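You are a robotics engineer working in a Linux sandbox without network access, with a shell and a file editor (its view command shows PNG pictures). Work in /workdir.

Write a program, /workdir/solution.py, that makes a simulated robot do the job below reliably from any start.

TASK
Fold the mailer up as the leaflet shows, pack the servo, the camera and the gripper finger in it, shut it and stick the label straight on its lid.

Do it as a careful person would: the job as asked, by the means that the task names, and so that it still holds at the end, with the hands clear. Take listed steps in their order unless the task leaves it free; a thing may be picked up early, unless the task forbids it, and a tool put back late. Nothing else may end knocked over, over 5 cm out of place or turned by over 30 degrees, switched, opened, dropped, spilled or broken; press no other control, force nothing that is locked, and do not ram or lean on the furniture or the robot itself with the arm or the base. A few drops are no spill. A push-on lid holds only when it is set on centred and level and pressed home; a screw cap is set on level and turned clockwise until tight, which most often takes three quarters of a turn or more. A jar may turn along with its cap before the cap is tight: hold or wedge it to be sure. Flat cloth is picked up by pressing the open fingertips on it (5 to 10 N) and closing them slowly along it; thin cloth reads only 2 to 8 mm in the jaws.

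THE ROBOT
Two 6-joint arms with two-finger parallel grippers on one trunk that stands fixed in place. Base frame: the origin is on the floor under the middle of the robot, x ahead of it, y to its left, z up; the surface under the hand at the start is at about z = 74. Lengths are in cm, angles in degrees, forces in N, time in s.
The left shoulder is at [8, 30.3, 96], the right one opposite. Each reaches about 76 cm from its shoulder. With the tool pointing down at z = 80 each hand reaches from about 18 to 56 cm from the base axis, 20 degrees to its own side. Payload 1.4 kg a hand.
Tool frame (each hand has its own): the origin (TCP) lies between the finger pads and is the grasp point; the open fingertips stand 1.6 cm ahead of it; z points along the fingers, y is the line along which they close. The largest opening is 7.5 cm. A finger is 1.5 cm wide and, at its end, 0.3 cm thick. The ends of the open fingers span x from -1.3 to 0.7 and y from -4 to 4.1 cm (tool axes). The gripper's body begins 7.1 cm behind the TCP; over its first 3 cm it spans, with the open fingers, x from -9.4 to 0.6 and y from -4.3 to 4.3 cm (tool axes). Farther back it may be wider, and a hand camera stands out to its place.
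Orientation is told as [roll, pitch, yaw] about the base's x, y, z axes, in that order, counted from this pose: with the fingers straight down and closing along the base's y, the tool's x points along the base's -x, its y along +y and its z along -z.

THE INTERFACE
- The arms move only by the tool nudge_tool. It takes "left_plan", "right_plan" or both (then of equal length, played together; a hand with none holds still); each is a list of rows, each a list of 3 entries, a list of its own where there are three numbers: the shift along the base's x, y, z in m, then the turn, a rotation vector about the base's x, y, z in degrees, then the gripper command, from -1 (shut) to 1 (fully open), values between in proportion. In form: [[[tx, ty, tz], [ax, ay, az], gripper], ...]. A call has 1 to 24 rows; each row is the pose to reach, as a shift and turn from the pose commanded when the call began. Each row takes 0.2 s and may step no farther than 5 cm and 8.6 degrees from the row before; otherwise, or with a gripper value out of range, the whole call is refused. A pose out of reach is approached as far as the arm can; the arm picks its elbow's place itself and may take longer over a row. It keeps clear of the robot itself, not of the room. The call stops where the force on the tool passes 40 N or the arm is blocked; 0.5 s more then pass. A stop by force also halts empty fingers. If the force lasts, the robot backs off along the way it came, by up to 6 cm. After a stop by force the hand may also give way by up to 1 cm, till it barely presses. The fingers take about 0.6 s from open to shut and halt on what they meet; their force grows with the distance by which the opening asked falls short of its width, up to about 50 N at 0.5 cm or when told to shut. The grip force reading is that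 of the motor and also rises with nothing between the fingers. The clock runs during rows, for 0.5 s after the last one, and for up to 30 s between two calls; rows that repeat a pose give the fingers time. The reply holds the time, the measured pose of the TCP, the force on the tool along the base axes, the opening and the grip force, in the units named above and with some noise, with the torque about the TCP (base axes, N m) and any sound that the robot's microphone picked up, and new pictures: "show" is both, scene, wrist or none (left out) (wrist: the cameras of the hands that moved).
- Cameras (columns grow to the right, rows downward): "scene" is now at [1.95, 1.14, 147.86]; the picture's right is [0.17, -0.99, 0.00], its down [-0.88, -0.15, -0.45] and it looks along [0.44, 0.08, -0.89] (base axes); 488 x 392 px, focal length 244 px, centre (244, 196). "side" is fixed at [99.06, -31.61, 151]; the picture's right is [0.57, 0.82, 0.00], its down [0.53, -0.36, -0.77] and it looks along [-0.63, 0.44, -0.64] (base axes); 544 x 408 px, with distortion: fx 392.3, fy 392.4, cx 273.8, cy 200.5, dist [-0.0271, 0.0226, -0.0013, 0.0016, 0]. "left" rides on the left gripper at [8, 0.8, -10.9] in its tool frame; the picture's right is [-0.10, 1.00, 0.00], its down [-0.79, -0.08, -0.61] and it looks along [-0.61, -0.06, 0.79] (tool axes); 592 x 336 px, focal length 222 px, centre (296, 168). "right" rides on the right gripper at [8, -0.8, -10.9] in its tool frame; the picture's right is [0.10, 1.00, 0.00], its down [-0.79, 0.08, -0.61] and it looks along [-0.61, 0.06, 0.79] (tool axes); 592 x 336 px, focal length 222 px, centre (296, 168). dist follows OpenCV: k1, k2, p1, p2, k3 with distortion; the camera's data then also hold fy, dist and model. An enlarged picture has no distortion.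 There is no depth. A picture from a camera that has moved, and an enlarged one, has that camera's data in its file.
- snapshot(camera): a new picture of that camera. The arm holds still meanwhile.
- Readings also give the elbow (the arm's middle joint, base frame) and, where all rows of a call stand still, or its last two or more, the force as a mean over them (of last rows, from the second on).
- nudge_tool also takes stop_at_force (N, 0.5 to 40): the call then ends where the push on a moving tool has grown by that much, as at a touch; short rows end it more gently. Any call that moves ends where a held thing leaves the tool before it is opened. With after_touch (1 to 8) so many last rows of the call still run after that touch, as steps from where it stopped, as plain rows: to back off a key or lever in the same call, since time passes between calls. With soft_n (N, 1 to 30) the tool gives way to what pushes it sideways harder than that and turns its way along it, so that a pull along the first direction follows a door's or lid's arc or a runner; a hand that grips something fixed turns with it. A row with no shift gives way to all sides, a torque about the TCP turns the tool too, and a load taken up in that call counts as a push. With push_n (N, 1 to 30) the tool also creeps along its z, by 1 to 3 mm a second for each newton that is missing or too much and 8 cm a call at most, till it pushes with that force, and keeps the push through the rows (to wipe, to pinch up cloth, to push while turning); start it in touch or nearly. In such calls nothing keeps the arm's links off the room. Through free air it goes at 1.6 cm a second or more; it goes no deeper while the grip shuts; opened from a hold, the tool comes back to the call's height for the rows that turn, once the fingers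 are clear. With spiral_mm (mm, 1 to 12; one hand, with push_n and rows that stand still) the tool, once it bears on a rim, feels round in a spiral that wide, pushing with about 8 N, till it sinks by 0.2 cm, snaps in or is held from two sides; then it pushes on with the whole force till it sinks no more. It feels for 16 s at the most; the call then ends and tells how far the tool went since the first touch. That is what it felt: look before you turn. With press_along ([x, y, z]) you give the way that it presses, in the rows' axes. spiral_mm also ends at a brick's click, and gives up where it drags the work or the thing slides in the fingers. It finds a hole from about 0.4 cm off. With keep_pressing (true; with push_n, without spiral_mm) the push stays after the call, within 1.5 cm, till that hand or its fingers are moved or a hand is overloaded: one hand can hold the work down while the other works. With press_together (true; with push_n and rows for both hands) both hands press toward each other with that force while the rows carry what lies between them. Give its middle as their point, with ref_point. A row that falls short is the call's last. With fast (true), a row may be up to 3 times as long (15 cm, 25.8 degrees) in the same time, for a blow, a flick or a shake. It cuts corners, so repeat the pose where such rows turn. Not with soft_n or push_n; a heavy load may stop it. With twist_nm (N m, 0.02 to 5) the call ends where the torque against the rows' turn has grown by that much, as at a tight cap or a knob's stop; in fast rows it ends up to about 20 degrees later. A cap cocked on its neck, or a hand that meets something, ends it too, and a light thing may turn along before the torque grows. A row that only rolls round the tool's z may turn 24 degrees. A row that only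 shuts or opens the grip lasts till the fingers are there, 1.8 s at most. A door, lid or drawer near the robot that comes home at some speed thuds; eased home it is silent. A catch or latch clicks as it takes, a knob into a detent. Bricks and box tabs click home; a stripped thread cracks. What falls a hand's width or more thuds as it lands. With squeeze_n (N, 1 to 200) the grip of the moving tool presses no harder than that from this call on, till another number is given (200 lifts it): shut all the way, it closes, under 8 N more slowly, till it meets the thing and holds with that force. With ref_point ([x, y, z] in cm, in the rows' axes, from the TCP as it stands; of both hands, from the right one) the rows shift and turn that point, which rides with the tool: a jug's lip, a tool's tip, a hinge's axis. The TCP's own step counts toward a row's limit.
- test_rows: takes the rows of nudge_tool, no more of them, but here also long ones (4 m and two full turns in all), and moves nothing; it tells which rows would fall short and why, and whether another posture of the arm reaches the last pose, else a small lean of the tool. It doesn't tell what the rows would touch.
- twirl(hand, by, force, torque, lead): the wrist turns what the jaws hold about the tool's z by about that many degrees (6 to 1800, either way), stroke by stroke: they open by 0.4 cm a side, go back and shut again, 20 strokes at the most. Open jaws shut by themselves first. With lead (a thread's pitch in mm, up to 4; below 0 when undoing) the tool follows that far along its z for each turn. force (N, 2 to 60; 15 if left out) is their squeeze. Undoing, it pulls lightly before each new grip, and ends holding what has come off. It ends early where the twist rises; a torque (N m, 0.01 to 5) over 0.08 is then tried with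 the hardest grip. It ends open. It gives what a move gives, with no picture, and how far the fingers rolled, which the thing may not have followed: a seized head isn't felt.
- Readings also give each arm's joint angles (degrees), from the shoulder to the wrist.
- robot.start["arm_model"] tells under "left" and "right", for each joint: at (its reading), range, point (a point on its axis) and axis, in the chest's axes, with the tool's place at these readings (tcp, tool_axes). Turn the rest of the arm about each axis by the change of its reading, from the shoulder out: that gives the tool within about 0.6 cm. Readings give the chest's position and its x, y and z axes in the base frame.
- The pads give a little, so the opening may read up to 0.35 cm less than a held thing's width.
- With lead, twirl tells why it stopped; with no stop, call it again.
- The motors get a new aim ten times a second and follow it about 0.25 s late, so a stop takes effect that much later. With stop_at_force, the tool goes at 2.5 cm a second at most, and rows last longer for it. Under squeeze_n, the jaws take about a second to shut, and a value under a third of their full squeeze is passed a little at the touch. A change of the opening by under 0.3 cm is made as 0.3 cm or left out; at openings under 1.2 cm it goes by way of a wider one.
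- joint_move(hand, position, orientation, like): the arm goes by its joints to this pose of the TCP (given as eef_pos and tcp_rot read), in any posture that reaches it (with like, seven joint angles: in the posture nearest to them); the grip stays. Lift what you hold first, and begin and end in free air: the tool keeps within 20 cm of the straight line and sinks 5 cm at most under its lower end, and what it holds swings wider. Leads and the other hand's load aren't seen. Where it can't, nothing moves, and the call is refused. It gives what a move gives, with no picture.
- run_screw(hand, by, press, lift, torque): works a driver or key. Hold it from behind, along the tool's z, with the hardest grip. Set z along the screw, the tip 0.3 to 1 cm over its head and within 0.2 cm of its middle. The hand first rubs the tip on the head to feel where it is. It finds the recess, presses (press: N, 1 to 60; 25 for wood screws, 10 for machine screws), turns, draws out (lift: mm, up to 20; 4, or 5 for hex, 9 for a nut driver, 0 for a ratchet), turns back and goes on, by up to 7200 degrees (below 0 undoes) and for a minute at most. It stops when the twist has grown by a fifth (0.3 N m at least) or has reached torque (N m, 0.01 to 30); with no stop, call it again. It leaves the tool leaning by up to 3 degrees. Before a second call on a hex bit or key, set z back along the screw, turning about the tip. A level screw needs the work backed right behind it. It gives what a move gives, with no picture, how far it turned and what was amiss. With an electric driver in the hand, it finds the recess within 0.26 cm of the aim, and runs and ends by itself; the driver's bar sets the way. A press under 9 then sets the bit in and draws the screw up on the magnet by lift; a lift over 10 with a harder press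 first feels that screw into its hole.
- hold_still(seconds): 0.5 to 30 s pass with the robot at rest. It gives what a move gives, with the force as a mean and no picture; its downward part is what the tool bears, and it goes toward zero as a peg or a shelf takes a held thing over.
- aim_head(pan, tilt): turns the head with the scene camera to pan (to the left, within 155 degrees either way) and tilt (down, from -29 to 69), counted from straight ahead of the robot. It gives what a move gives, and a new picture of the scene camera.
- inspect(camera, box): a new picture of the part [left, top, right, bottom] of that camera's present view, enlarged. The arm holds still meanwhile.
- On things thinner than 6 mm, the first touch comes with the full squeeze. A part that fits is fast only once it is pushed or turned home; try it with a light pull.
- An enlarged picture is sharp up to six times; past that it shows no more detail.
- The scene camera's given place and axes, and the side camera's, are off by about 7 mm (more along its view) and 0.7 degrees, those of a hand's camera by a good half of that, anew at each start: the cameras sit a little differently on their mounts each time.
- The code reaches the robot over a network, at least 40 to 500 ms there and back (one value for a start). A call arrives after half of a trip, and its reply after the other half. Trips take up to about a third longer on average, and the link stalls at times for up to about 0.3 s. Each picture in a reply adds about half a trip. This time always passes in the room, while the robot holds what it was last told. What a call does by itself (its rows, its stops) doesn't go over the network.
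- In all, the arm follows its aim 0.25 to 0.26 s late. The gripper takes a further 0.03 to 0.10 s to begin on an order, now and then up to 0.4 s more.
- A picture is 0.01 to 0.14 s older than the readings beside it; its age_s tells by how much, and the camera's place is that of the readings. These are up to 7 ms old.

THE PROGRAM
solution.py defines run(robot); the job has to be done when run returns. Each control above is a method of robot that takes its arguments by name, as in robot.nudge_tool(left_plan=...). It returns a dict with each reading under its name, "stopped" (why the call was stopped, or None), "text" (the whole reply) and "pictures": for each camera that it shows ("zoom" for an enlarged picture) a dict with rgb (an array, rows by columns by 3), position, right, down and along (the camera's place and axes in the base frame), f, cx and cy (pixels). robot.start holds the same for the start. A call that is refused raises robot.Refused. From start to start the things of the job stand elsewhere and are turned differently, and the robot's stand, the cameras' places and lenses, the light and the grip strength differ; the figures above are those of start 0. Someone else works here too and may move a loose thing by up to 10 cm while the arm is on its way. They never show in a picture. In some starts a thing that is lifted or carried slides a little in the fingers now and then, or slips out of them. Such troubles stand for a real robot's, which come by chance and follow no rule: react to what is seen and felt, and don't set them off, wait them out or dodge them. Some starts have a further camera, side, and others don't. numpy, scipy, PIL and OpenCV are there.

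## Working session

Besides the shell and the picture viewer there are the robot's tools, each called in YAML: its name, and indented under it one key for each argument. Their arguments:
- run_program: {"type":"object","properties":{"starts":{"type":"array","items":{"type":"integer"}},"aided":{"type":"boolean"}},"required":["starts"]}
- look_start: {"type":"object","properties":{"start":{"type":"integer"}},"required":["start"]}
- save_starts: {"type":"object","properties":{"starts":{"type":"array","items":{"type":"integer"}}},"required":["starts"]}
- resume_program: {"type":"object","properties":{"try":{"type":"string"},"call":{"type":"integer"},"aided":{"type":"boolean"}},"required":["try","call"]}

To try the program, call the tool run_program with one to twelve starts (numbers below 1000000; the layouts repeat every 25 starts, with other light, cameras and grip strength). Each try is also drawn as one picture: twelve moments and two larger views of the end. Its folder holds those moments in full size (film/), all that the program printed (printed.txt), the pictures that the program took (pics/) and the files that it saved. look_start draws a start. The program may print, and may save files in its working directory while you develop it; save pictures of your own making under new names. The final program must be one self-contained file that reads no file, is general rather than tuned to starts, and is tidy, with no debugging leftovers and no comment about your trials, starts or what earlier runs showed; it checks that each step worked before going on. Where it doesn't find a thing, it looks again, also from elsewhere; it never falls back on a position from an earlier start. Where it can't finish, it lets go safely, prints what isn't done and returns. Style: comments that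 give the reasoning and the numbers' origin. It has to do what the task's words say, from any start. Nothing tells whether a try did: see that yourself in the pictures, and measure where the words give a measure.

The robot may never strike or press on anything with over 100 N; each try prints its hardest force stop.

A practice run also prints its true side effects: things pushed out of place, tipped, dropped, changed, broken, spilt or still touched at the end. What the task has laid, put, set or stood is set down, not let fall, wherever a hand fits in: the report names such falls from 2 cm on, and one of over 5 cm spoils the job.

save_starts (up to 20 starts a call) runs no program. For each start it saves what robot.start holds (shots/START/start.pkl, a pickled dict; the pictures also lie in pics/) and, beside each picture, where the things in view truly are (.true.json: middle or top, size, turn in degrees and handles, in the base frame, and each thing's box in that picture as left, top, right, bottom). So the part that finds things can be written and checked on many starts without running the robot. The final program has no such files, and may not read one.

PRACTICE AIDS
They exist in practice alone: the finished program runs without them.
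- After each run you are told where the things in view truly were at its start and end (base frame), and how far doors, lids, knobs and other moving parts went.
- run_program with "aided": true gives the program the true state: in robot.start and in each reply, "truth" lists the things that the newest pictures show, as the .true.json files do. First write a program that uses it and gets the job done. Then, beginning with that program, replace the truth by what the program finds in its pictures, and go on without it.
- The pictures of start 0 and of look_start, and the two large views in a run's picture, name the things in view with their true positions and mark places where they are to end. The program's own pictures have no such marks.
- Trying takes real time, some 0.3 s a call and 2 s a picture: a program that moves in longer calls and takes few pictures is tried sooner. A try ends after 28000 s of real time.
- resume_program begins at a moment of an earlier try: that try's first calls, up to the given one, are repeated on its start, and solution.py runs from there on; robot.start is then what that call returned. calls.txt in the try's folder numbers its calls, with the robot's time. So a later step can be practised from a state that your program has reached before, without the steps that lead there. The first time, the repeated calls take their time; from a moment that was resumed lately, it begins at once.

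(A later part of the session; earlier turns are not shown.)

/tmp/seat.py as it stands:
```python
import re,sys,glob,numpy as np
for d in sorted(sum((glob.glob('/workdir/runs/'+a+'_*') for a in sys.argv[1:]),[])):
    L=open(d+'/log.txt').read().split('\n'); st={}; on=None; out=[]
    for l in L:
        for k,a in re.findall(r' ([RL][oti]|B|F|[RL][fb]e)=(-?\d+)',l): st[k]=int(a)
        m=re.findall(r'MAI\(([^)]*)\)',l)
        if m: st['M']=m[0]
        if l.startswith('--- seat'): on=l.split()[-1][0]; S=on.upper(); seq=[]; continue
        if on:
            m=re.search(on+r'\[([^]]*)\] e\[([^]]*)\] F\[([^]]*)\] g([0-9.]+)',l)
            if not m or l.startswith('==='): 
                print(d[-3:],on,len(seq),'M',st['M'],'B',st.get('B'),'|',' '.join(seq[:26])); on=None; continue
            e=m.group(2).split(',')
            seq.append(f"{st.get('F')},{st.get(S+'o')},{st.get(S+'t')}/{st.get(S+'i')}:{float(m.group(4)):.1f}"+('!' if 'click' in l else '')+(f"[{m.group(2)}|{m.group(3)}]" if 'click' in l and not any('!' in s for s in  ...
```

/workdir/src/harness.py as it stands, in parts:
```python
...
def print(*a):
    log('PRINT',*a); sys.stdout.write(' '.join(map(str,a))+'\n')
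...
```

```bash
cd /workdir; awk '/=== 14,0/,0' runs/119_start338/log.txt | cut -c1-260; python3 /tmp/seat.py 119 | cut -c1-200
```

```text
=== 14,0 checking what is packed call 379 t 643 02:09:40
380   l[-37.8,-15.7,25.9] e[0.1,-0.2,-0.1] F[-1,-2,-2] g00 r[38.1,-19.7,26.0] e[0.1,0,0] F[1,0,0] g00  
381 LOOK [ 42.7   0.9 -87.2] err [ 0.1 -0.1 -0.2] n 157  
382 SPOT servo 3.46 [41.6  6.1 -0. ] err [ 0.2  0.1 -0. ]
382 SPOT camera 3.41 [42.6 -3.8  2. ] err [ 0.1 -0.2  0. ]
382 SPOT gripper finger 3.65 [43.5  0.8  4. ] err [0.3 0.1 2. ]
=== 15,0 bending the wings call 382 t 645 02:09:48
383   l[-21.0,1.9,22.1] e[0,-0.1,0.1] F[0,-4,-1] g3.51 r[20.9,1.7,21.9] e[-0.1,-0.3,-0.1] F[0,-4,0] g3.51  
384   l[-17.8,6.2,20.3] e[0,0,0] F[-1,-2,-1] g3.51 r[17.8,6.1,20.1] e[0,-0.1,-0.2] F[0,-1,0] g3.51  
385 LOOK [ 42.6   0.9 -87.3] err [ 0.  -0.1 -0.3] n 157  
386   l[-13.1,6.1,15.1] e[0,0,0] F[0,1,1] g3.51 r[13.1,6.0,15.0] e[0,-0.1,-0.1] F[1,1,0] g3.51  
387   l[-13.1,6.1,14.8] e[0,-0.1,-0.3] F[0,0,1] g0.21 r[13.1,6.0,14.8] e[0,-0.2,-0.3] F[0,0,1] g0.21  
390   l[-8.8,2.8,13.6] e[0,0,0] F[-1,-2,0] g0.21 r[8.7,2.6,13.7] e[0,0,0] F[0,0,0] g0.21  Lw=92 Rw=92 left hand out of reach, approached as far as the arm can: row 17 (row 17: the arm would meet the other arm; sh
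FAILED Stopped('a move ended early: out of reach')
391   l[-8.9,2.8,13.4] e[-0.1,0,-0.1] F[0,1,0] g1.40  Lw=84 
392   r[8.8,2.6,13.7] e[0.1,0,-0.1] F[1,0,0] g1.40  Rw=85 
393   l[-9.5,-0.9,16.8] e[-0.7,-0.4,-0.5] F[0,1,0] g1.43  MAI(40.7,1.2,0.1,-79) SER(38.7,6.0,1.2,9) CAM(41.3,-3.3,1.2,11) GRI(41.3,1.1,1.2,11) Lw=81 Rw=80 
394   l[-8.9,-0.5,23.3] e[-0.1,0,0] F[0,1,-1] g1.40  Lw=48 
395   r[8.6,-0.8,17.4] e[0.1,-0.1,0] F[-1,1,0] g1.40  MAI(39.9,2.3,0.1,-82) SER(38.1,7.2,1.2,6) CAM(40.2,-2.3,1.2,8) GRI(40.5,2.2,1.2,8) Rw=50 
396   r[8.5,-0.7,23.4] e[0,-0.1,-0.1] F[0,0,-1] g1.40  
397   l[-37.8,-15.8,25.8] e[0,0,-0.2] F[0,-1,-1] g00 r[38.1,-19.7,25.9] e[0.1,-0.2,-0.1] F[0,-2,-1] g00  
=== 15,0 bending the wings call 397 t 669 02:10:42
398   l[-21.0,2.0,22.1] e[0,0,0.1] F[0,-4,-1] g3.51 r[20.9,2.0,21.9] e[-0.1,0,-0.1] F[-1,-4,-1] g3.51  
399   l[-17.8,6.1,20.3] e[0,0,0] F[0,-2,-1] g3.51 r[17.8,6.2,20.2] e[0,0,-0.1] F[1,-4,-1] g3.51  
400 LOOK [ 39.9   2.3 -81.8] err [-0.  -0.   0.2] n 132 moved 
401   l[-17.8,6.2,20.5] e[0,0,0.2] F[-1,1,-1] g3.51 r[17.7,6.0,20.3] e[-0.1,-0.1,0] F[-1,-2,0] g3.51  
402 LOOK [ 39.9   2.3 -81.8] err [-0.  -0.   0.2] n 137  
403   l[-13.1,6.0,15.0] e[0,-0.1,-0.1] F[0,0,1] g3.51 r[13.0,6.0,15.0] e[-0.1,-0.2,-0.1] F[1,0,1] g3.51  
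404   l[-13.1,5.8,14.7] e[0,-0.3,-0.4] F[1,-1,-1] g00 r[13.1,5.8,14.7] e[0,-0.3,-0.4] F[0,0,1] g00  
FAILED Failed('the left hand has no card between its fingers')
405   l[-12.1,5.6,13.1] e[-0.1,-0.2,-0.4] F[0,-1,0] g1.20  
406   r[12.1,5.5,13.2] e[0.1,-0.3,-0.3] F[0,-2,0] g1.20  
407   l[-15.4,5.8,17.2] e[0,-0.1,0] F[0,0,-1] g1.20  
408   l[-15.4,5.8,23.1] e[0,-0.1,-0.2] F[0,1,0] g1.20  
409   r[15.4,5.8,16.9] e[0,-0.1,-0.3] F[0,-2,0] g1.20  
410   r[15.4,5.8,23.2] e[0,0,0.1] F[0,-3,-1] g1.20  
411   l[-37.6,-9.8,26.1] e[-0.1,-0.2,0.1] F[0,2,2] g00 r[37.6,-20.7,26.2] e[-0.2,-0.2,0.2] F[0,1,1] g00  
=== 15,0 bending the wings call 411 t 688 02:11:09
412   l[-21.0,1.8,21.9] e[0,-0.2,-0.1] F[0,-3,-1] g3.51 r[21.0,2.0,21.9] e[0,0,-0.1] F[-1,-3,-1] g3.51  
413   l[-17.9,5.8,20] e[-0.1,-0.3,-0.3] F[0,-3,-1] g3.51 r[17.8,6.2,20.3] e[0,0,0] F[-1,-2,0] g3.51  
414 LOOK [ 39.9   2.3 -81.8] err [-0.  -0.   0.2] n 136  
415   l[-13.2,6.0,14.9] e[0,-0.2,-0.2] F[0,0,1] g3.51 r[13.0,6.1,15.2] e[-0.2,0,0.1] F[1,0,2] g3.51  
416   l[-13.2,5.9,14.7] e[-0.1,-0.3,-0.4] F[-1,0,0] g00 r[13.0,6.0,15.0] e[-0.1,-0.1,-0.1] F[0,0,0] g00  
FAILED Failed('the left hand has no card between its fingers')

PRINT STOP Failed('the left hand has no card between its fingers')
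STATE Lfe=90 Li=89 Lt=90 Lo=90 flap=0 F=89 Lw=48 Lbe=90 lid=-1 Rw=50 B=90 Rfe=90 Rbe=90 Ro=90 Rt=89 Ri=90
329 r 7 M 38.4,-4.7,0.2,-93 B 89 | 85,90,54/117:1.7 85,90,88/92:1.0![0.1,-0.1,0.1|1,-2,15] 85,90,88/92:0.9 85,90,88/92:0.9 85,90,91/90:0.9 85,90,91/90:1.3 85,90,91/90:2.5
329 l 7 M 38.7,-4.3,0.2,-92 B 89 | 88,90,41/130:1.7 88,90,91/90:1.0![-0.2,-0.4,0|-2,-3,16] 88,90,91/90:0.9 88,90,91/90:0.9 88,90,91/90:0.9 88,90,91/90:1.3 88,90,91/90:2.5
330 r 4 M 38.8,8.9,0.1,-92 B 90 | 84,88,45/123:1.7 84,88,62/118:0.9 84,88,62/118:0.8 84,88,62/118:0.8
330 l 7 M 39.1,8.7,0.1,-92 B 90 | 88,90,50/120:1.7 88,90,91/89:1.0![-0.1,-0.2,0.1|-2,-5,19] 88,90,91/89:0.9 88,90,91/89:0.9 88,90,91/89:0.9 88,90,91/89:1.3 88,90,91/89:2.5
332 r 4 M 39.2,-0.9,0.3,-94,t1 B 90 | 84,89,42/125:1.8 84,89,62/118:0.8 84,89,62/118:0.8 84,89,62/118:0.8
332 l 7 M 39.4,-0.6,0.1,-94 B 90 | 88,90,42/127:1.7 88,90,90/90:0.9![-0.1,-0.5,0.2|-1,-8,20] 88,90,90/90:0.9 88,90,90/90:0.9 88,90,90/90:0.9 88,90,90/90:1.2 88,90,90/90:2.5
334 r 4 M 38.0,-0.5,0.1,-92 B 90 | 84,88,47/123:1.7 84,88,70/110:0.9 84,88,70/110:0.9 84,88,70/110:0.9
334 l 7 M 38.4,-0.6,0.1,-91 B 90 | 88,90,46/123:1.7 88,90,90/90:0.9![0,-0.3,0.1|-2,-5,20] 88,90,90/90:0.9 88,90,90/90:0.9 88,90,90/90:0.9 88,90,90/90:1.3 88,90,90/90:2.5
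335 r 4 M 38.8,7.6,0.1,-93 B 91 | 84,90,48/125:1.6 84,90,60/120:0.8 84,90,60/120:0.8 84,90,60/120:0.8
335 r 3 M 38.9,7.9,0.1,-94 B 91 | 84,90,74/98:1.7 84,90,71/102:1.4 84,90,71/102:1.4
335 l 7 M 39.6,7.5,0.1,-93 B 91 | 88,90,62/110:1.6 88,90,91/89:0.9![0.1,-0.4,0.1|-1,-4,18] 88,90,91/89:0.9 88,90,91/89:0.9 88,90,91/89:1.0 88,90,91/89:1.3 88,90,91/89:2.5
338 r 4 M 38.1,1.3,0.1,-92 B 90 | 84,88,43/126:1.7 84,88,65/115:0.9 84,88,65/115:0.9 84,88,65/115:0.9
338 l 7 M 38.6,1.2,0.1,-91 B 90 | 88,90,46/125:1.6 88,90,91/90:1.0![0,-0.4,0.1|-2,-5,20] 88,90,91/90:0.9 88,90,91/90:1.0 88,90,91/90:1.0 88,90,91/90:1.4 88,90,91/90:2.5
340 r 7 M 38.6,-1.8,0.3,-93,t1 B 88 | 84,90,43/125:1.7 84,90,90/90:0.9![0,-0.2,0.2|2,-4,17] 84,90,90/90:0.9 84,90,90/90:0.9 84,90,90/90:1.0 84,90,90/90:1.3 84,90,90/90:2.5
340 l 7 M 38.9,-1.7,0.1,-94 B 88 | 87,90,47/124:1.6 87,90,91/90:1.0![-0.2,-0.3,0.1|-1,-3,17] 87,90,91/90:0.9 87,90,91/90:1.0 87,90,91/90:1.0 87,90,91/90:1.3 87,90,91/90:2.5
342 r 7 M 38.4,-4.5,0.1,-97 B 89 | 84,90,73/100:1.6 84,90,73/103:1.3 84,90,69/111:0.9 84,90,80/100:0.9![0.3,-0.4,-0.1|0,-3,25] 84,90,90/90:0.9 84,90,90/90:1.2 84,90,90/90:2.5
342 l 7 M 38.8,-4.6,0.1,-97 B 89 | 88,90,51/118:1.7 88,90,91/90:0.9![-0.1,-0.4,0.1|-2,-4,18] 88,90,91/90:0.9 88,90,91/90:0.9 88,90,91/90:0.9 88,90,91/90:1.2 88,90,91/90:2.5
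343 r 4 M 38.9,-1.9,0.3,-93,t1 B 90 | 84,90,47/122:1.7 84,90,72/108:0.9 84,90,72/108:0.9 84,90,72/108:0.9
343 l 7 M 39.7,-1.8,0.1,-93 B 90 | 88,90,50/119:1.7 88,90,91/90:1.0![-0.2,-0.2,0.1|-1,-3,19] 88,90,91/90:0.9 88,90,91/90:0.9 88,90,91/90:0.9 88,90,91/90:1.3 88,90,91/90:2.5
345 r 7 M 38.7,2.5,0.1,-88 B 90 | 85,89,50/121:1.6 85,89,88/92:0.9![0.1,-0.4,0.2|2,-5,21] 85,89,88/92:0.9 85,89,88/92:0.9 85,89,88/92:0.9 85,89,88/90:1.3 85,89,88/90:2.5
345 l 7 M 39.0,2.3,0.1,-89 B 90 | 88,90,46/124:1.6 88,90,90/90:0.9![0.2,-0.7,-0.2|-1,-6,16] 88,90,90/90:0.9 88,90,90/90:0.9 88,90,90/90:0.9 88,90,90/90:1.2 88,90,90/90:2.5
348 r 4 M 37.8,9.5,0.1,-92 B 91 | 84,90,47/122:1.7 84,90,62/118:0.9 84,90,62/118:0.9 84,90,62/118:0.9
348 l 7 M 38.0,9.3,0.2,-91 B 91 | 88,90,46/123:1.7 88,90,91/89:0.9![0.1,-0.2,0|-1,-2,13] 88,90,91/89:0.9 88,90,91/89:0.9 88,90,91/89:1.0 88,90,91/89:1.4 88,90,91/89:2.5
```

```bash
cd /workdir; ls runs/119_start326/pics | head -40; cat runs/119_start326/calls.txt | head -14 | cut -c1-200; sed -n 1,255p src/p2.py
```

```text
000_left.json
000_left.png
000_right.json
000_right.png
000_scene.json
000_scene.png
000_side.json
000_side.png
002_scene.json
002_scene.png
003_zoom.json
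003_zoom.png
004_left.json
004_left.png
004_right.json
004_right.png
005_left.json
005_left.png
005_right.json
005_right.png
007_left.json
007_left.png
007_right.json
007_right.png
008_left.json
008_left.png
008_right.json
008_right.png
010_left.json
010_left.png
010_right.json
010_right.png
013_scene.json
013_scene.png
014_zoom.json
014_zoom.png
020_scene.json
020_scene.png
021_zoom.json
021_zoom.png
1 1.7 s nudge_tool
2 3.1 s aim_head
3 4.6 s inspect
4 7.2 s nudge_tool
5 10.4 s nudge_tool
6 12.8 s nudge_tool
7 16.3 s nudge_tool
8 19.0 s nudge_tool
9 21.7 s nudge_tool
10 23.1 s aim_head
11 24.5 s inspect
12 33.9 s nudge_tool
13 35.3 s nudge_tool
14 36.7 s nudge_tool

# ---------------------------------------------------------------- the mailer's shape

CARD = 0.28    # its thickness


def box(u0, u1, v0, v1):
    return [(u0, v0), (u1, v0), (u1, v1), (u0, v1)]


def cut_panels():
    """name: (parent, a point on the crease, the crease's axis, outline), measured on the blank."""
    def mirrored(half):
        return half + [(-u, v) for u, v in half[::-1]]

    panels = {
        'floor': (None, None, None, box(-9.83, 9.83, -6.15, 6.15)),
        'front': ('floor', (0, -6.15), (-1, 0),
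                  mirrored([(9.49, -6.15), (9.49, -12.97), (1.1, -12.97), (0.78, -12.2), (0.1, -11.87)])),
        'back': ('floor', (0, 6.15), (1, 0), box(-9.49, 9.49, 6.15, 12.95)),
        'lid': ('back', (0, 12.95), (1, 0), box(-8.72, 8.72, 12.95, 24.89)),
        'flap': ('lid', (0, 24.89), (1, 0),
                 mirrored([(8.22, 24.89), (8.22, 28.8), (7.92, 29.93), (7.1, 30.75), (6, 31.05)]))}
    ear = [(9.49, 6.45), (14.9, 6.45), (15.28, 6.85), (15.28, 11.17), (12.75, 12.52), (9.49, 12.78)]
    wing = [(8.72, 13.2), (10, 13.45), (11.3, 14.15), (12.4, 15.05), (13.6, 16.6), (14.6, 18.2),
            (14.6, 22.15), (8.72, 24.2)]
    inner = [(17.31, 5.9), (24, 5.55), (24, 4.4), (24.25, 4.2), (24.25, 2.2), (24, 2)]
    for hand, s in SIDE.items():
        for name, parent, crease, outline in (
                ('front ear', 'front', 9.49, [(u, -v) for u, v in ear]),
                ('back ear', 'back', 9.49, ear),
                ('wing', 'lid', 8.72, wing),
                ('wall', 'floor', 9.83, box(9.83, 16.64, -6.28, 6.28)),
                ('rim', f'{hand} wall', 16.64, box(16.64, 17.31, -5.9, 5.9)),
                ('inner', f'{hand} rim', 17.31, inner + [(u, -v) for u, v in inner[::-1]])):
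            panels[f'{hand} {name}'] = parent, (s * crease, 0), (0, -s), [(s * u, v) for u, v in outline]
    return panels


PANELS = cut_panels()
OUTLINES = [np.array(panel[3], float) for panel in PANELS.values()]


def folded(M, folds):
    """The frames of all panels, for a floor at M and creases bent by `folds`."""
    frames = {}
    for name, (parent, point, axis, _) in PANELS.items():
        frames[name] = M if parent is None else frames[parent]
        if folds.get(name):
            frames[name] = frames[name] @ about(vec(*point, CARD / 2), vec(*axis, 0), folds[name])
    return np.array(list(frames.values()))


def along_edges(outlines, spacing=0.6):
    """Points along the outlines' longer edges: the outline's number, the point, the edge's way."""
    found = []
    for i, outline in enumerate(outlines):
        for a, b in zip(outline, np.roll(outline, -1, 0)):
            length = norm(b - a)
            if length > 0.9:
                found += [(i, *(a + s * unit(b - a)), 0, *unit(b - a), 0)
                          for s in np.linspace(0.3, length - 0.3, int(length / spacing))]
    found = np.array(found)
    return found[:, 0].astype(int), found[:, 1:4], found[:, 4:]


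EDGE_PANEL, EDGE_POINT, EDGE_WAY = along_edges(OUTLINES)


def carried(frames, panel, points):
    return np.einsum('nij,nj->ni', frames[panel, :3, :3], points) + frames[panel, :3, 3]


def raised(outline, z):
    return np.c_[outline, np.full(len(outline), z)]


def paint(image, corners, value=1):
    """Fills a polygon whose corners are given in pixels from the picture's corner."""
    cv2.fillPoly(image, [np.round(np.clip(corners - 0.5, -4000, 4000) * 16).astype(np.int32)], value, shift=4)


# ---------------------------------------------------------------- pictures

class View:
    """A picture, with colours evened out by the green table top, and its camera's pose."""

    def __init__(self, picture):
        self.given = pose(picture['position'], np.c_[picture['right'], picture['down'], picture['along']])
        self.T, self.f, self.centre = self.given, picture['f'], vec(picture['cx'], picture['cy'])
        rgb = cv2.GaussianBlur(picture['rgb'].astype(np.float32), (0, 0), 0.7) + 4
        red, blue = rgb[..., 0] / rgb[..., 1], rgb[..., 2] / rgb[..., 1]
        top = (red < 0.92) & (red > 0.72) & (blue < 0.97) & (blue > 0.76) & (rgb[..., 1] > 50)
        # In neutral light the top has 0.83 of its green in red and 0.86 in blue; card 1.2 and 0.75.
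        known = top.mean() > 0.02
        self.red = red * (0.83 / np.median(red[top]) if known else 1)
        self.blue = blue * (0.86 / np.median(blue[top]) if known else 1)
        self.light = rgb[..., 1] / (np.median(rgb[..., 1][top]) if known else 130)

    def project(self, points, T=None):
        seen = apply(inv(self.T if T is None else T), points)
        return seen[..., :2] / np.maximum(seen[..., 2:], 1) * self.f + self.centre

    def on_level(self, pixels, z):
        """Where the rays through these pixels meet the level z."""
        rays = np.insert((pixels - self.centre) / self.f, 2, 1, axis=-1) @ self.T[:3, :3].T
        return self.T[:3, 3] + rays * (z - self.T[2, 3]) / np.minimum(rays[..., 2:], -0.05)

    def sample(self, image, pixels, order=1):
        return map_coordinates(image, [pixels[..., 1] - 0.5, pixels[..., 0] - 0.5], order=order, cval=np.nan)

    def colours(self, pixels=None):
        """Masks by colour; bounds lie midway between the colours, grey being (1, 1)."""
        red, blue, light = (c if pixels is None else self.sample(c, pixels)
                            for c in (self.red, self.blue, self.light))
        grey = (red > 0.92) & (red < 1.12) & (blue > 0.9)
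        return {'seen': ~np.isnan(red),
                'table': (red < 0.92) & (red > 0.7) & (blue < 0.96) & (light > 0.4),
                'card': (red > 1.1) & (red < 1.55) & (blue < 0.88) & (blue > 0.55) & (light > 0.15),
                'yellow': (red > 1) & (red < 1.45) & (blue < 0.55) & (light > 0.5),
                'orange': (red > 1.55) & (light > 0.25),
                'silver': grey & (light > 0.6),
                'white': grey & (light > 1.05),
                'dark': light < 0.55}

    def from_above(self, chart):
        return self.colours(self.project(chart.points()))

    def silhouette(self, frames):
        shape = np.zeros(self.red.shape, np.uint8)
        for T, outline in zip(frames, OUTLINES):
            for z in (0, CARD):
                paint(shape, self.project(apply(T, raised(outline, z))))
        return shape.astype(np.float32)

    def fingertip(self, guess):
        """The apex of a dark finger that rises from below within 16 pixels of the guess."""
        u, v = np.round(guess).astype(int) - 16
        window = self.light[v:v + 40, u:u + 33]
        behind, finger = np.median(window[:5]), np.percentile(window[-10:], 15)
        if behind < 1.8 * finger:
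            return None
        parts = cv2.connectedComponents((window < (behind + finger) / 2).astype(np.uint8))[1]
        rows, columns = np.nonzero(parts == np.bincount(parts[-1][parts[-1] > 0], minlength=2).argmax())
        top = rows.min()
        pointed = top >= 3 and (rows < top + 4).sum() <= 30
        return vec(u + columns[rows < top + 3].mean() + 0.5, v + top) if pointed else None

    def card_edges(self, frames, reach):
        """Where the mailer's outline passes from card to table, within `reach` pixels.

        Gives the panel and the point on it, the pixel found and the outline's normal there.
        """
        shape = self.silhouette(frames)
        low, high, ahead = (self.project(carried(frames, EDGE_PANEL, EDGE_POINT + d))
                            for d in (0, CARD * Z, 0.05 * EDGE_WAY))
        normal = (ahead - low)[:, ::-1] * [-1, 1]
        normal /= np.linalg.norm(normal, axis=1)[:, None] + 1e-9
        mid = (low + high) / 2
        margin = 3 + np.abs(((high - low) * normal).sum(1))[:, None] / 2
        normal[self.sample(shape, mid + margin * normal) > 0.5] *= -1
        upper = ((high - low) * normal).sum(1) > 0
        pixel = np.where(upper[:, None], high, low)
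        outer = (self.sample(shape, pixel - 3 * normal) > 0.5)
        for d in (2, 3.5, 5):
            outer &= self.sample(shape, pixel + d * normal) < 0.5
        which = np.flatnonzero(outer)
        steps = np.arange(-reach - 3, reach + 3.01, 0.5)
        line = pixel[which, None] + steps[:, None] * normal[which, None]
        colour = self.colours(line)
        # A crossing has card 3 px on its inner side and table 3 px on its outer side.
        crossing = colour['card'][:, :-12] & colour['table'][:, 12:]
        green = 1 / (1 + self.sample(self.red, line))
        found, offset = [], []
        for i in np.flatnonzero(crossing.any(1)):
            ks = np.flatnonzero(crossing[i])
            run = min(np.split(ks, np.flatnonzero(np.diff(ks) > 1) + 1), key=lambda r: abs(steps[r + 6].mean()))
            k = run[len(run) // 2]
            ramp = green[i, k:k + 13]
            found.append(which[i])
            offset.append(steps[k] + 0.5 * (np.clip((ramp[-1] - ramp) / (ramp[-1] - ramp[0]), 0, 1).sum() - 0.5))
        point = EDGE_POINT[found] + CARD * Z * upper[found, None]
        return EDGE_PANEL[found], point, pixel[found] + np.array(offset)[:, None] * normal[found], normal[found]

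    def edge_errors(self, edges, frames, T=None):
        panel, point, pixel, normal = edges
        return ((self.project(carried(frames, panel, point), T) - pixel) * normal).sum(1)


class Chart:
    """A level grid in the base frame; its columns run along x and its rows along y."""

    def __init__(self, low, high, cell, z=TABLE):
        self.low, self.cell, self.z = np.array(low, float), cell, z
        self.shape = tuple(np.round((np.array(high) - self.low) / cell).astype(int)[::-1])

    def points(self):
        rows, columns = np.indices(self.shape)
        return np.dstack([*np.moveaxis(self.point(np.dstack([columns, rows]) + 0.5), 2, 0),
                          np.full(self.shape, self.z)])

    def point(self, pixel):
        return self.low + np.array(pixel) * self.cell

    def pixel(self, point):
        return (np.array(point)[..., :2] - self.low) / self.cell

    def at(self, image, point):
        pixel = np.clip(self.pixel(point).astype(int), 0, np.array(self.shape[::-1]) - 1)
        return image[pixel[..., 1], pixel[..., 0]]


def stamp(outlines, yaw, cell, half, smear=(0, 0)):
    """Outlines turned by yaw, drawn about the middle of a square of 2 * half + 1 cells."""
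    image = np.zeros((2 * half + 1,) * 2, np.uint8)
    for share in np.linspace(0, 1, 1 + int(norm(smear) / cell)):
        for outline in outlines:
            paint(image, (np.array(outline) @ turn(Z, yaw)[:2, :2].T + share * np.array(smear)) / cell + half + 0.5)
    return image.astype(np.float32)


def grown(image, cells):
    return cv2.dilate(image, cv2.getStructuringElement(cv2.MORPH_ELLIPSE, (2 * cells + 1,) * 2))


def overlap(mask, template):
    """At each cell, the share of the template that falls on the mask when centred there."""
    return cv2.filter2D(mask.astype(np.float32), -1, template / template.sum(), borderType=cv2.BORDER_CONSTANT)


def best_match(chart, yaws, score_at):
    """The best score over all cells and yaws, and the frame that has it."""
    best = -np.inf, None
    for yaw in yaws:
        _, score, _, cell = cv2.minMaxLoc(score_at(yaw))
        if score > best[0]:
            best = score, flat(*chart.point(np.array(cell) + 0.5), yaw)
    return best


def spot_mailer(view, M, folds, turns, reach):
    """The mailer to about a centimetre, within `reach` of M: card in its outline, table around it."""
    outlines = [(apply(inv(M), view.on_level(view.project(apply(T, raised(outline, CARD))), TABLE)))[:, :2]
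                for T, outline in zip(folded(M, folds), OUTLINES)]
    chart = Chart(M[:2, 3] - reach - 35, M[:2, 3] + reach + 35, 0.7)
    colour = view.from_above(chart)
    too_far = np.abs(chart.points() - M[:3, 3])[..., :2].max(2) > reach

    def score_at(yaw):
        inside = stamp(outlines, yaw, chart.cell, 60)
        return (overlap(colour['card'], inside) - 2 * overlap(colour['table'], inside)
                + overlap(colour['table'], grown(inside, 3) - inside) - too_far)

    return best_match(chart, place(M)[2] + np.array(turns), score_at)
```

```bash
cd /workdir/runs/119_start326/pics; python3 -c "
import cv2,numpy as np
r=[np.hstack([cv2.imread(f'{n}_left.png'),cv2.imread(f'{n}_right.png')]) for n in ('004','005','007')]
cv2.imwrite('/tmp/a.png',np.vstack(r))"; sed -n 296,362p /workdir/src/p2.py
```

```text
def nudged(x):
    return pose(x[:3], from_rotvec(x[3:]))


def fit_robot(models, scene, shots, touches, M):
    """Fits the arms, the cameras' mounts and the blank to pictures of the flat blank.

    shots holds (hand, joint angles, tool pose as read, opening, view). The open fingertips
    in these pictures tie each hand's camera to its tool. touches holds (hand, joint angles,
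    tool pose as read) with the fingertips on the blank. Gives the arms, the mounts, the
    blank and, for each picture, the number of outline points that agree.
    """
    # How far each may be off: six joints, the arm's foot and the camera, for each hand; then
    # the scene camera and the blank. These are the stated errors of readings and mounts.
    spread = vec(*([1.2, 1.2, 1.2, 2.5, 2.5, 4] + [0.7] * 3 + [0.4] * 9) * 2, *[0.7] * 6, 3, 3, 5, 0.05)
    views = [scene] + [shot[-1] for shot in shots]
    unbend = [inv(models[hand].forward(q)) for hand, q, *_ in shots]
    fingertips = [(hand, q, inv(models[hand].forward(q)) @ read @ pose(TIP)) for hand, q, read in touches]
    tips = []
    for hand, _, read, gap, view in shots:
        for s in (-1, 1):
            apex = apply(read, [0.51, s * (gap / 2 + 0.2), 1.49])    # the corner that the camera sees
            pixel = view.fingertip(view.project(apex, view.given))
            if pixel is not None:
                tips.append((hand, view, apex, pixel))

    def state(x):
        chain, mount = {}, {'scene': nudged(x[36:42])}
        for hand, y in zip(HANDS, x[:36].reshape(2, 18)):
            foot = pose(models[hand].point[0])
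            chain[hand], mount[hand] = models[hand].bent(y[:6], foot @ nudged(y[6:12]) @ inv(foot)), nudged(y[12:])
        tools = [chain[hand].forward(q) @ back for (hand, q, *_), back in zip(shots, unbend)]
        cameras = [scene.given @ mount['scene']]
        cameras += [fix @ view.given @ mount[hand] for fix, (hand, *_, view) in zip(tools, shots)]
        return chain, mount, flat(*(place(M) + x[42:45]), TABLE + x[45]), cameras, tools

    def errors(x):
        chain, mount, blank, cameras, tools = state(x)
        frames = folded(blank, {})
        outline = [v.edge_errors(e, frames, T) for v, e, T in zip(views, edges, cameras)]
        fingers = [1.5 * (view.project(apex, view.given @ mount[hand]) - pixel) for hand, view, apex, pixel in tips]
        # The tool is read to within some millimetres.
        shifts = [apply(fix, shot[2][:3, 3]) - shot[2][:3, 3] for fix, shot in zip(tools, shots)]
        levels = vec(*((chain[hand].forward(q) @ tip)[2, 3] for hand, q, tip in fingertips)) - TABLE - CARD
        # A picture's points err together, so that the known spreads weigh as much as 9 of them.
        return outline + fingers + shifts + [20 * levels, 3 * x / spread]

    x = np.zeros(len(spread))
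    for reach in (36, 24, 12, 6, 3):
        blank, cameras = state(x)[2:4]
        for view, T in zip(views, cameras):
            view.T = T
        edges = [view.card_edges(folded(blank, {}), reach) for view in views]
        x = least_squares(lambda y: np.concatenate(errors(y)), x, x_scale=spread, loss='soft_l1',
                          f_scale=max(0.7, reach / 6), max_nfev=8).x
    return *state(x)[:3], [int((np.abs(e) < 2).sum()) for e in errors(x)[:len(views)]]


# ---------------------------------------------------------------- the spares and the label

def disc(x, y, radius):
    return [(x + radius * cos(a), y + radius * sin(a)) for a in range(0, 360, 30)]


# Each spare lies 1.8 high, with x along its length. All is measured in pictures from above:
# its outline, its colours, the marks on its top, where to grip it (and turned about), its width there.
SPARE_HEIGHT = 1.8
```

View /tmp/a.png

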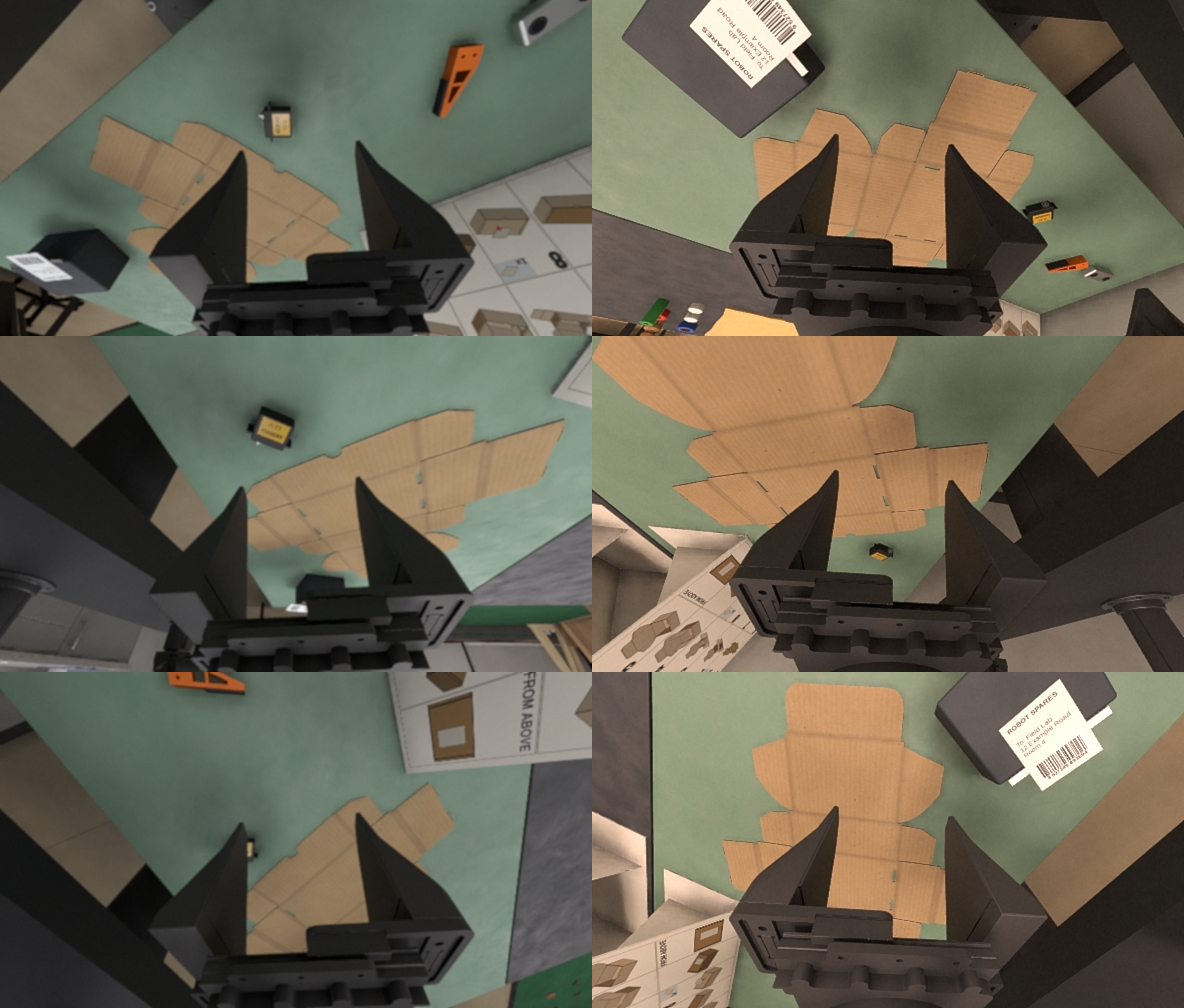

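```bash
cd /workdir; cat > /tmp/cast.py <<'E'
import glob,cv2,numpy as np,re
rows=[];seen=set()
for d in sorted(glob.glob('/workdir/runs/*_start*'))[::-1]:
    s=int(d.split('start')[1])
    if s in seen: continue
    got=False
    for cam in ('scene','left','right'):
        fs=sorted(glob.glob(d+f'/pics/00[0-9]_{cam}.png'))
        if not fs: continue
        f=fs[min(1,len(fs)-1)]
        rgb=cv2.GaussianBlur(cv2.imread(f)[:,:,::-1].astype(np.float32),(0,0),0.7)+4
        r,b,g=rgb[...,0]/rgb[...,1],rgb[...,2]/rgb[...,1],rgb[...,1]
        m=(r*b<0.82)&(r<1.0)&(b<1.02)&(r>0.6)&(b>0.55)&(g>50)
        old=(r<0.92)&(r>0.72)&(b<0.97)&(b>0.76)&(g>50)
        if m.mean()>0.05: rows.append((s,cam,np.median(r[m]),np.median(b[m]),np.median(g[m]),m.mean(),old.mean())); got=True
    if got: seen.add(s)
import pickle; pickle.dump(rows,open('/tmp/cast.pkl','wb'))
A=np.array([r[2:] for r in rows]); print(len(rows),len(seen))
for i,n in enumerate(('red','blue','green')): print(n,np.round(np.percentile(A[:,i],[0,1,5,25,50,75,95,99,100]),3),A[:,i].std())
print('prod',np.round(np.percentile(A[:,0]*A[:,1],[0,1,5,25,50,75,95,99,100]),3))
for r in sorted(rows,key=lambda r:r[6]/r[5])[:14]: print(r[:2],np.round(r[2:],3))
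E
python3 /tmp/cast.py; ls shots 2>/dev/null | wc -l
```

```text
306 102
red [0.771 0.781 0.796 0.826 0.841 0.86  0.891 0.91  0.952] 0.027845472543438783
blue [0.772 0.802 0.82  0.853 0.871 0.886 0.912 0.941 0.967] 0.028411332944278948
green [ 87.765 101.712 113.548 129.011 139.924 154.055 173.146 189.775 210.123] 19.83878859336248
prod [0.674 0.686 0.701 0.72  0.731 0.747 0.764 0.775 0.796]
(326, 'right') [9.52000e-01 8.02000e-01 1.31027e+02 3.53000e-01 4.00000e-03]
(135, 'scene') [9.29000e-01 8.04000e-01 1.35978e+02 1.60000e-01 4.30000e-02]
(177, 'left') [  0.917   0.772 139.385   0.328   0.15 ]
(130, 'right') [  0.794   0.967 155.046   0.372   0.227]
(296, 'scene') [8.99000e-01 8.30000e-01 1.37687e+02 1.36000e-01 9.70000e-02]
(296, 'left') [  0.91    0.805 139.85    0.449   0.33 ]
(177, 'scene') [8.69000e-01 8.18000e-01 1.33417e+02 1.22000e-01 9.00000e-02]
(110, 'scene') [8.61000e-01 8.25000e-01 1.56764e+02 1.37000e-01 1.02000e-01]
(152, 'scene') [8.76000e-01 8.52000e-01 1.46601e+02 1.25000e-01 9.80000e-02]
(231, 'scene') [8.70000e-01 8.18000e-01 1.28797e+02 1.36000e-01 1.06000e-01]
(149, 'scene') [8.53000e-01 8.57000e-01 1.34584e+02 1.14000e-01 9.00000e-02]
(16, 'right') [  0.91    0.833 153.02    0.35    0.279]
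(104, 'scene') [8.59000e-01 8.62000e-01 1.38761e+02 1.17000e-01 9.40000e-02]
(234, 'scene') [8.52000e-01 8.29000e-01 1.12939e+02 1.38000e-01 1.12000e-01]
25
```

```bash
cd /workdir; grep -B6 -A22 "FAILED" runs/119_start342/log.txt | cut -c1-250; grep -h "390 " runs/119_start338/calls.txt; grep -o "row 17.*" runs/119_start338/printed.txt | head
```

```text
63   l[-8.3,14.6,11.3] e[-0.1,0,0] F[-1,-1,-2] g00 r[8.2,-5.6,11.2] e[0,0,-0.1] F[1,-2,-1] g00  
64 LOOK [ 49.1 -22.4 -30.2] err [ 0.1  0.2 -0.2] n 184 moved 
65   l[-11.5,10.8,3.2] e[-0.2,-0.1,-0.1] F[-2,0,0] g00 r[11.4,-2.1,3.3] e[0.1,-0.2,0] F[0,0,2] g00  
66 LOOK [ 49.1 -22.4 -30.3] err [ 0.1  0.2 -0.3] n 192  
67   l[-12.4,11.1,0.9] e[-1.1,0.1,0.6] F[-6,1,11] g00 r[10.6,-2.6,0.7] e[-0.7,-0.6,0.5] F[-2,-2,8] g00  
70   l[-11.8,26.1,1.1] e[0,0,0] F[-1,0,0] g00 r[-11.8,-1.5,0.4] e[0,0,0] F[0,1,0] g00  MAI(40.2,-8.4,0.2,-86) stopped in row 19 (right hand): the force on the tool passed its limit at 40 N (the readings are from after th
FAILED Stopped('a move ended early: stopped in row 19 (right hand): the force on the tool passed its limit at 40 N (the readings are from after the stop); the commanded pose is now the measured one')
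71   l[-11.8,26.0,1.0] e[0,-0.1,-0.1] F[0,0,-1] g1.22  
72   r[-11.7,-1.5,0.5] e[0.1,0,0.1] F[0,0,2] g1.22  MAI(40.2,-8.0,0.1,-87) 
73   l[-13.9,25.9,5.6] e[0.2,-0.1,0.1] F[2,1,0] g1.22  
74   l[-14.1,26.0,11.7] e[0,0,0.1] F[-1,0,-1] g1.22  
75   r[-12.4,-2.2,5.3] e[0.2,-0.1,0] F[-1,0,0] g1.22  
76   r[-12.5,-2.2,11.3] e[0.1,-0.1,0] F[0,0,-1] g1.22  
77   l[-51.3,40,26.0] e[-0.1,-0.1,0] F[1,0,-1] g00 r[-13.1,-25.7,26.1] e[-0.1,0,0.1] F[0,0,-1] g00  
=== 2,0 laying the blank straight call 77 t 134 01:46:53
78   l[-11.3,10.9,3.2] e[-0.1,-0.1,-0.1] F[3,-1,0] g00 r[11.2,-1.9,3.3] e[0,0.1,0] F[0,-1,1] g00  
80 LOOK [ 42.1 -14.2 -62.3] err [ 1.9 -6.2 24.7] n 30 moved 
81   l[-11.3,11.2,11.1] e[0,0.2,-0.1] F[-1,-1,-1] g00 r[11.3,-2.1,11.2] e[0,-0.1,-0.1] F[0,0,-1] g00  
82 LOOK [ 40.3  -7.9 -86.9] err [0.1 0.1 0.1] n 222 moved 
83   l[-13.1,4.9,3.2] e[-0.1,0,-0.1] F[-1,-1,1] g00 r[13.1,4.0,3.2] e[0.1,-0.1,-0.1] F[1,0,0] g00  
84 LOOK [ 40.3  -7.8 -86.9] err [0.1 0.2 0.1] n 166  
85   l[-13.5,4.3,0.7] e[-0.5,-0.5,0.4] F[-1,-3,7] g00 r[13.1,3.4,0.5] e[0.1,-0.7,0.2] F[1,-2,7] g00  
86   l[-16.5,5.9,0.7] e[0.1,0.4,0.4] F[2,2,4] g00 r[10,2.8,0.5] e[0.7,-0.6,0.2] F[4,-1,5] g00  MAI(40.4,-5.9,0.1,-92) 
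87   l[-13.1,4.9,11.2] e[-0.1,0,0] F[0,0,-1] g00 r[13.3,4.2,11.1] e[0.3,0,-0.1] F[-1,0,-1] g00  
88 LOOK [ 40.5  -5.8 -92.2] err [ 0.1  0.1 -0.2] n 224 moved 
=== 2,1 laying the blank straight call 88 t 148 01:47:23
89   l[-21.1,-0.1,12.1] e[-0.1,-0.1,-0.1] F[0,1,-1] g00 r[21.1,-0.2,12.1] e[0.1,-0.2,-0.1] F[0,3,0] g00  
90 LOOK [ 40.5  -5.8 -92.2] err [ 0.1  0.1 -0.2] n 253  
91   l[-21.0,0.1,1.6] e[0,0.1,0] F[1,-1,0] g00 r[21.1,0,1.6] e[0.1,0,0] F[0,0,1] g00  
390 660.5 s joint_move
```

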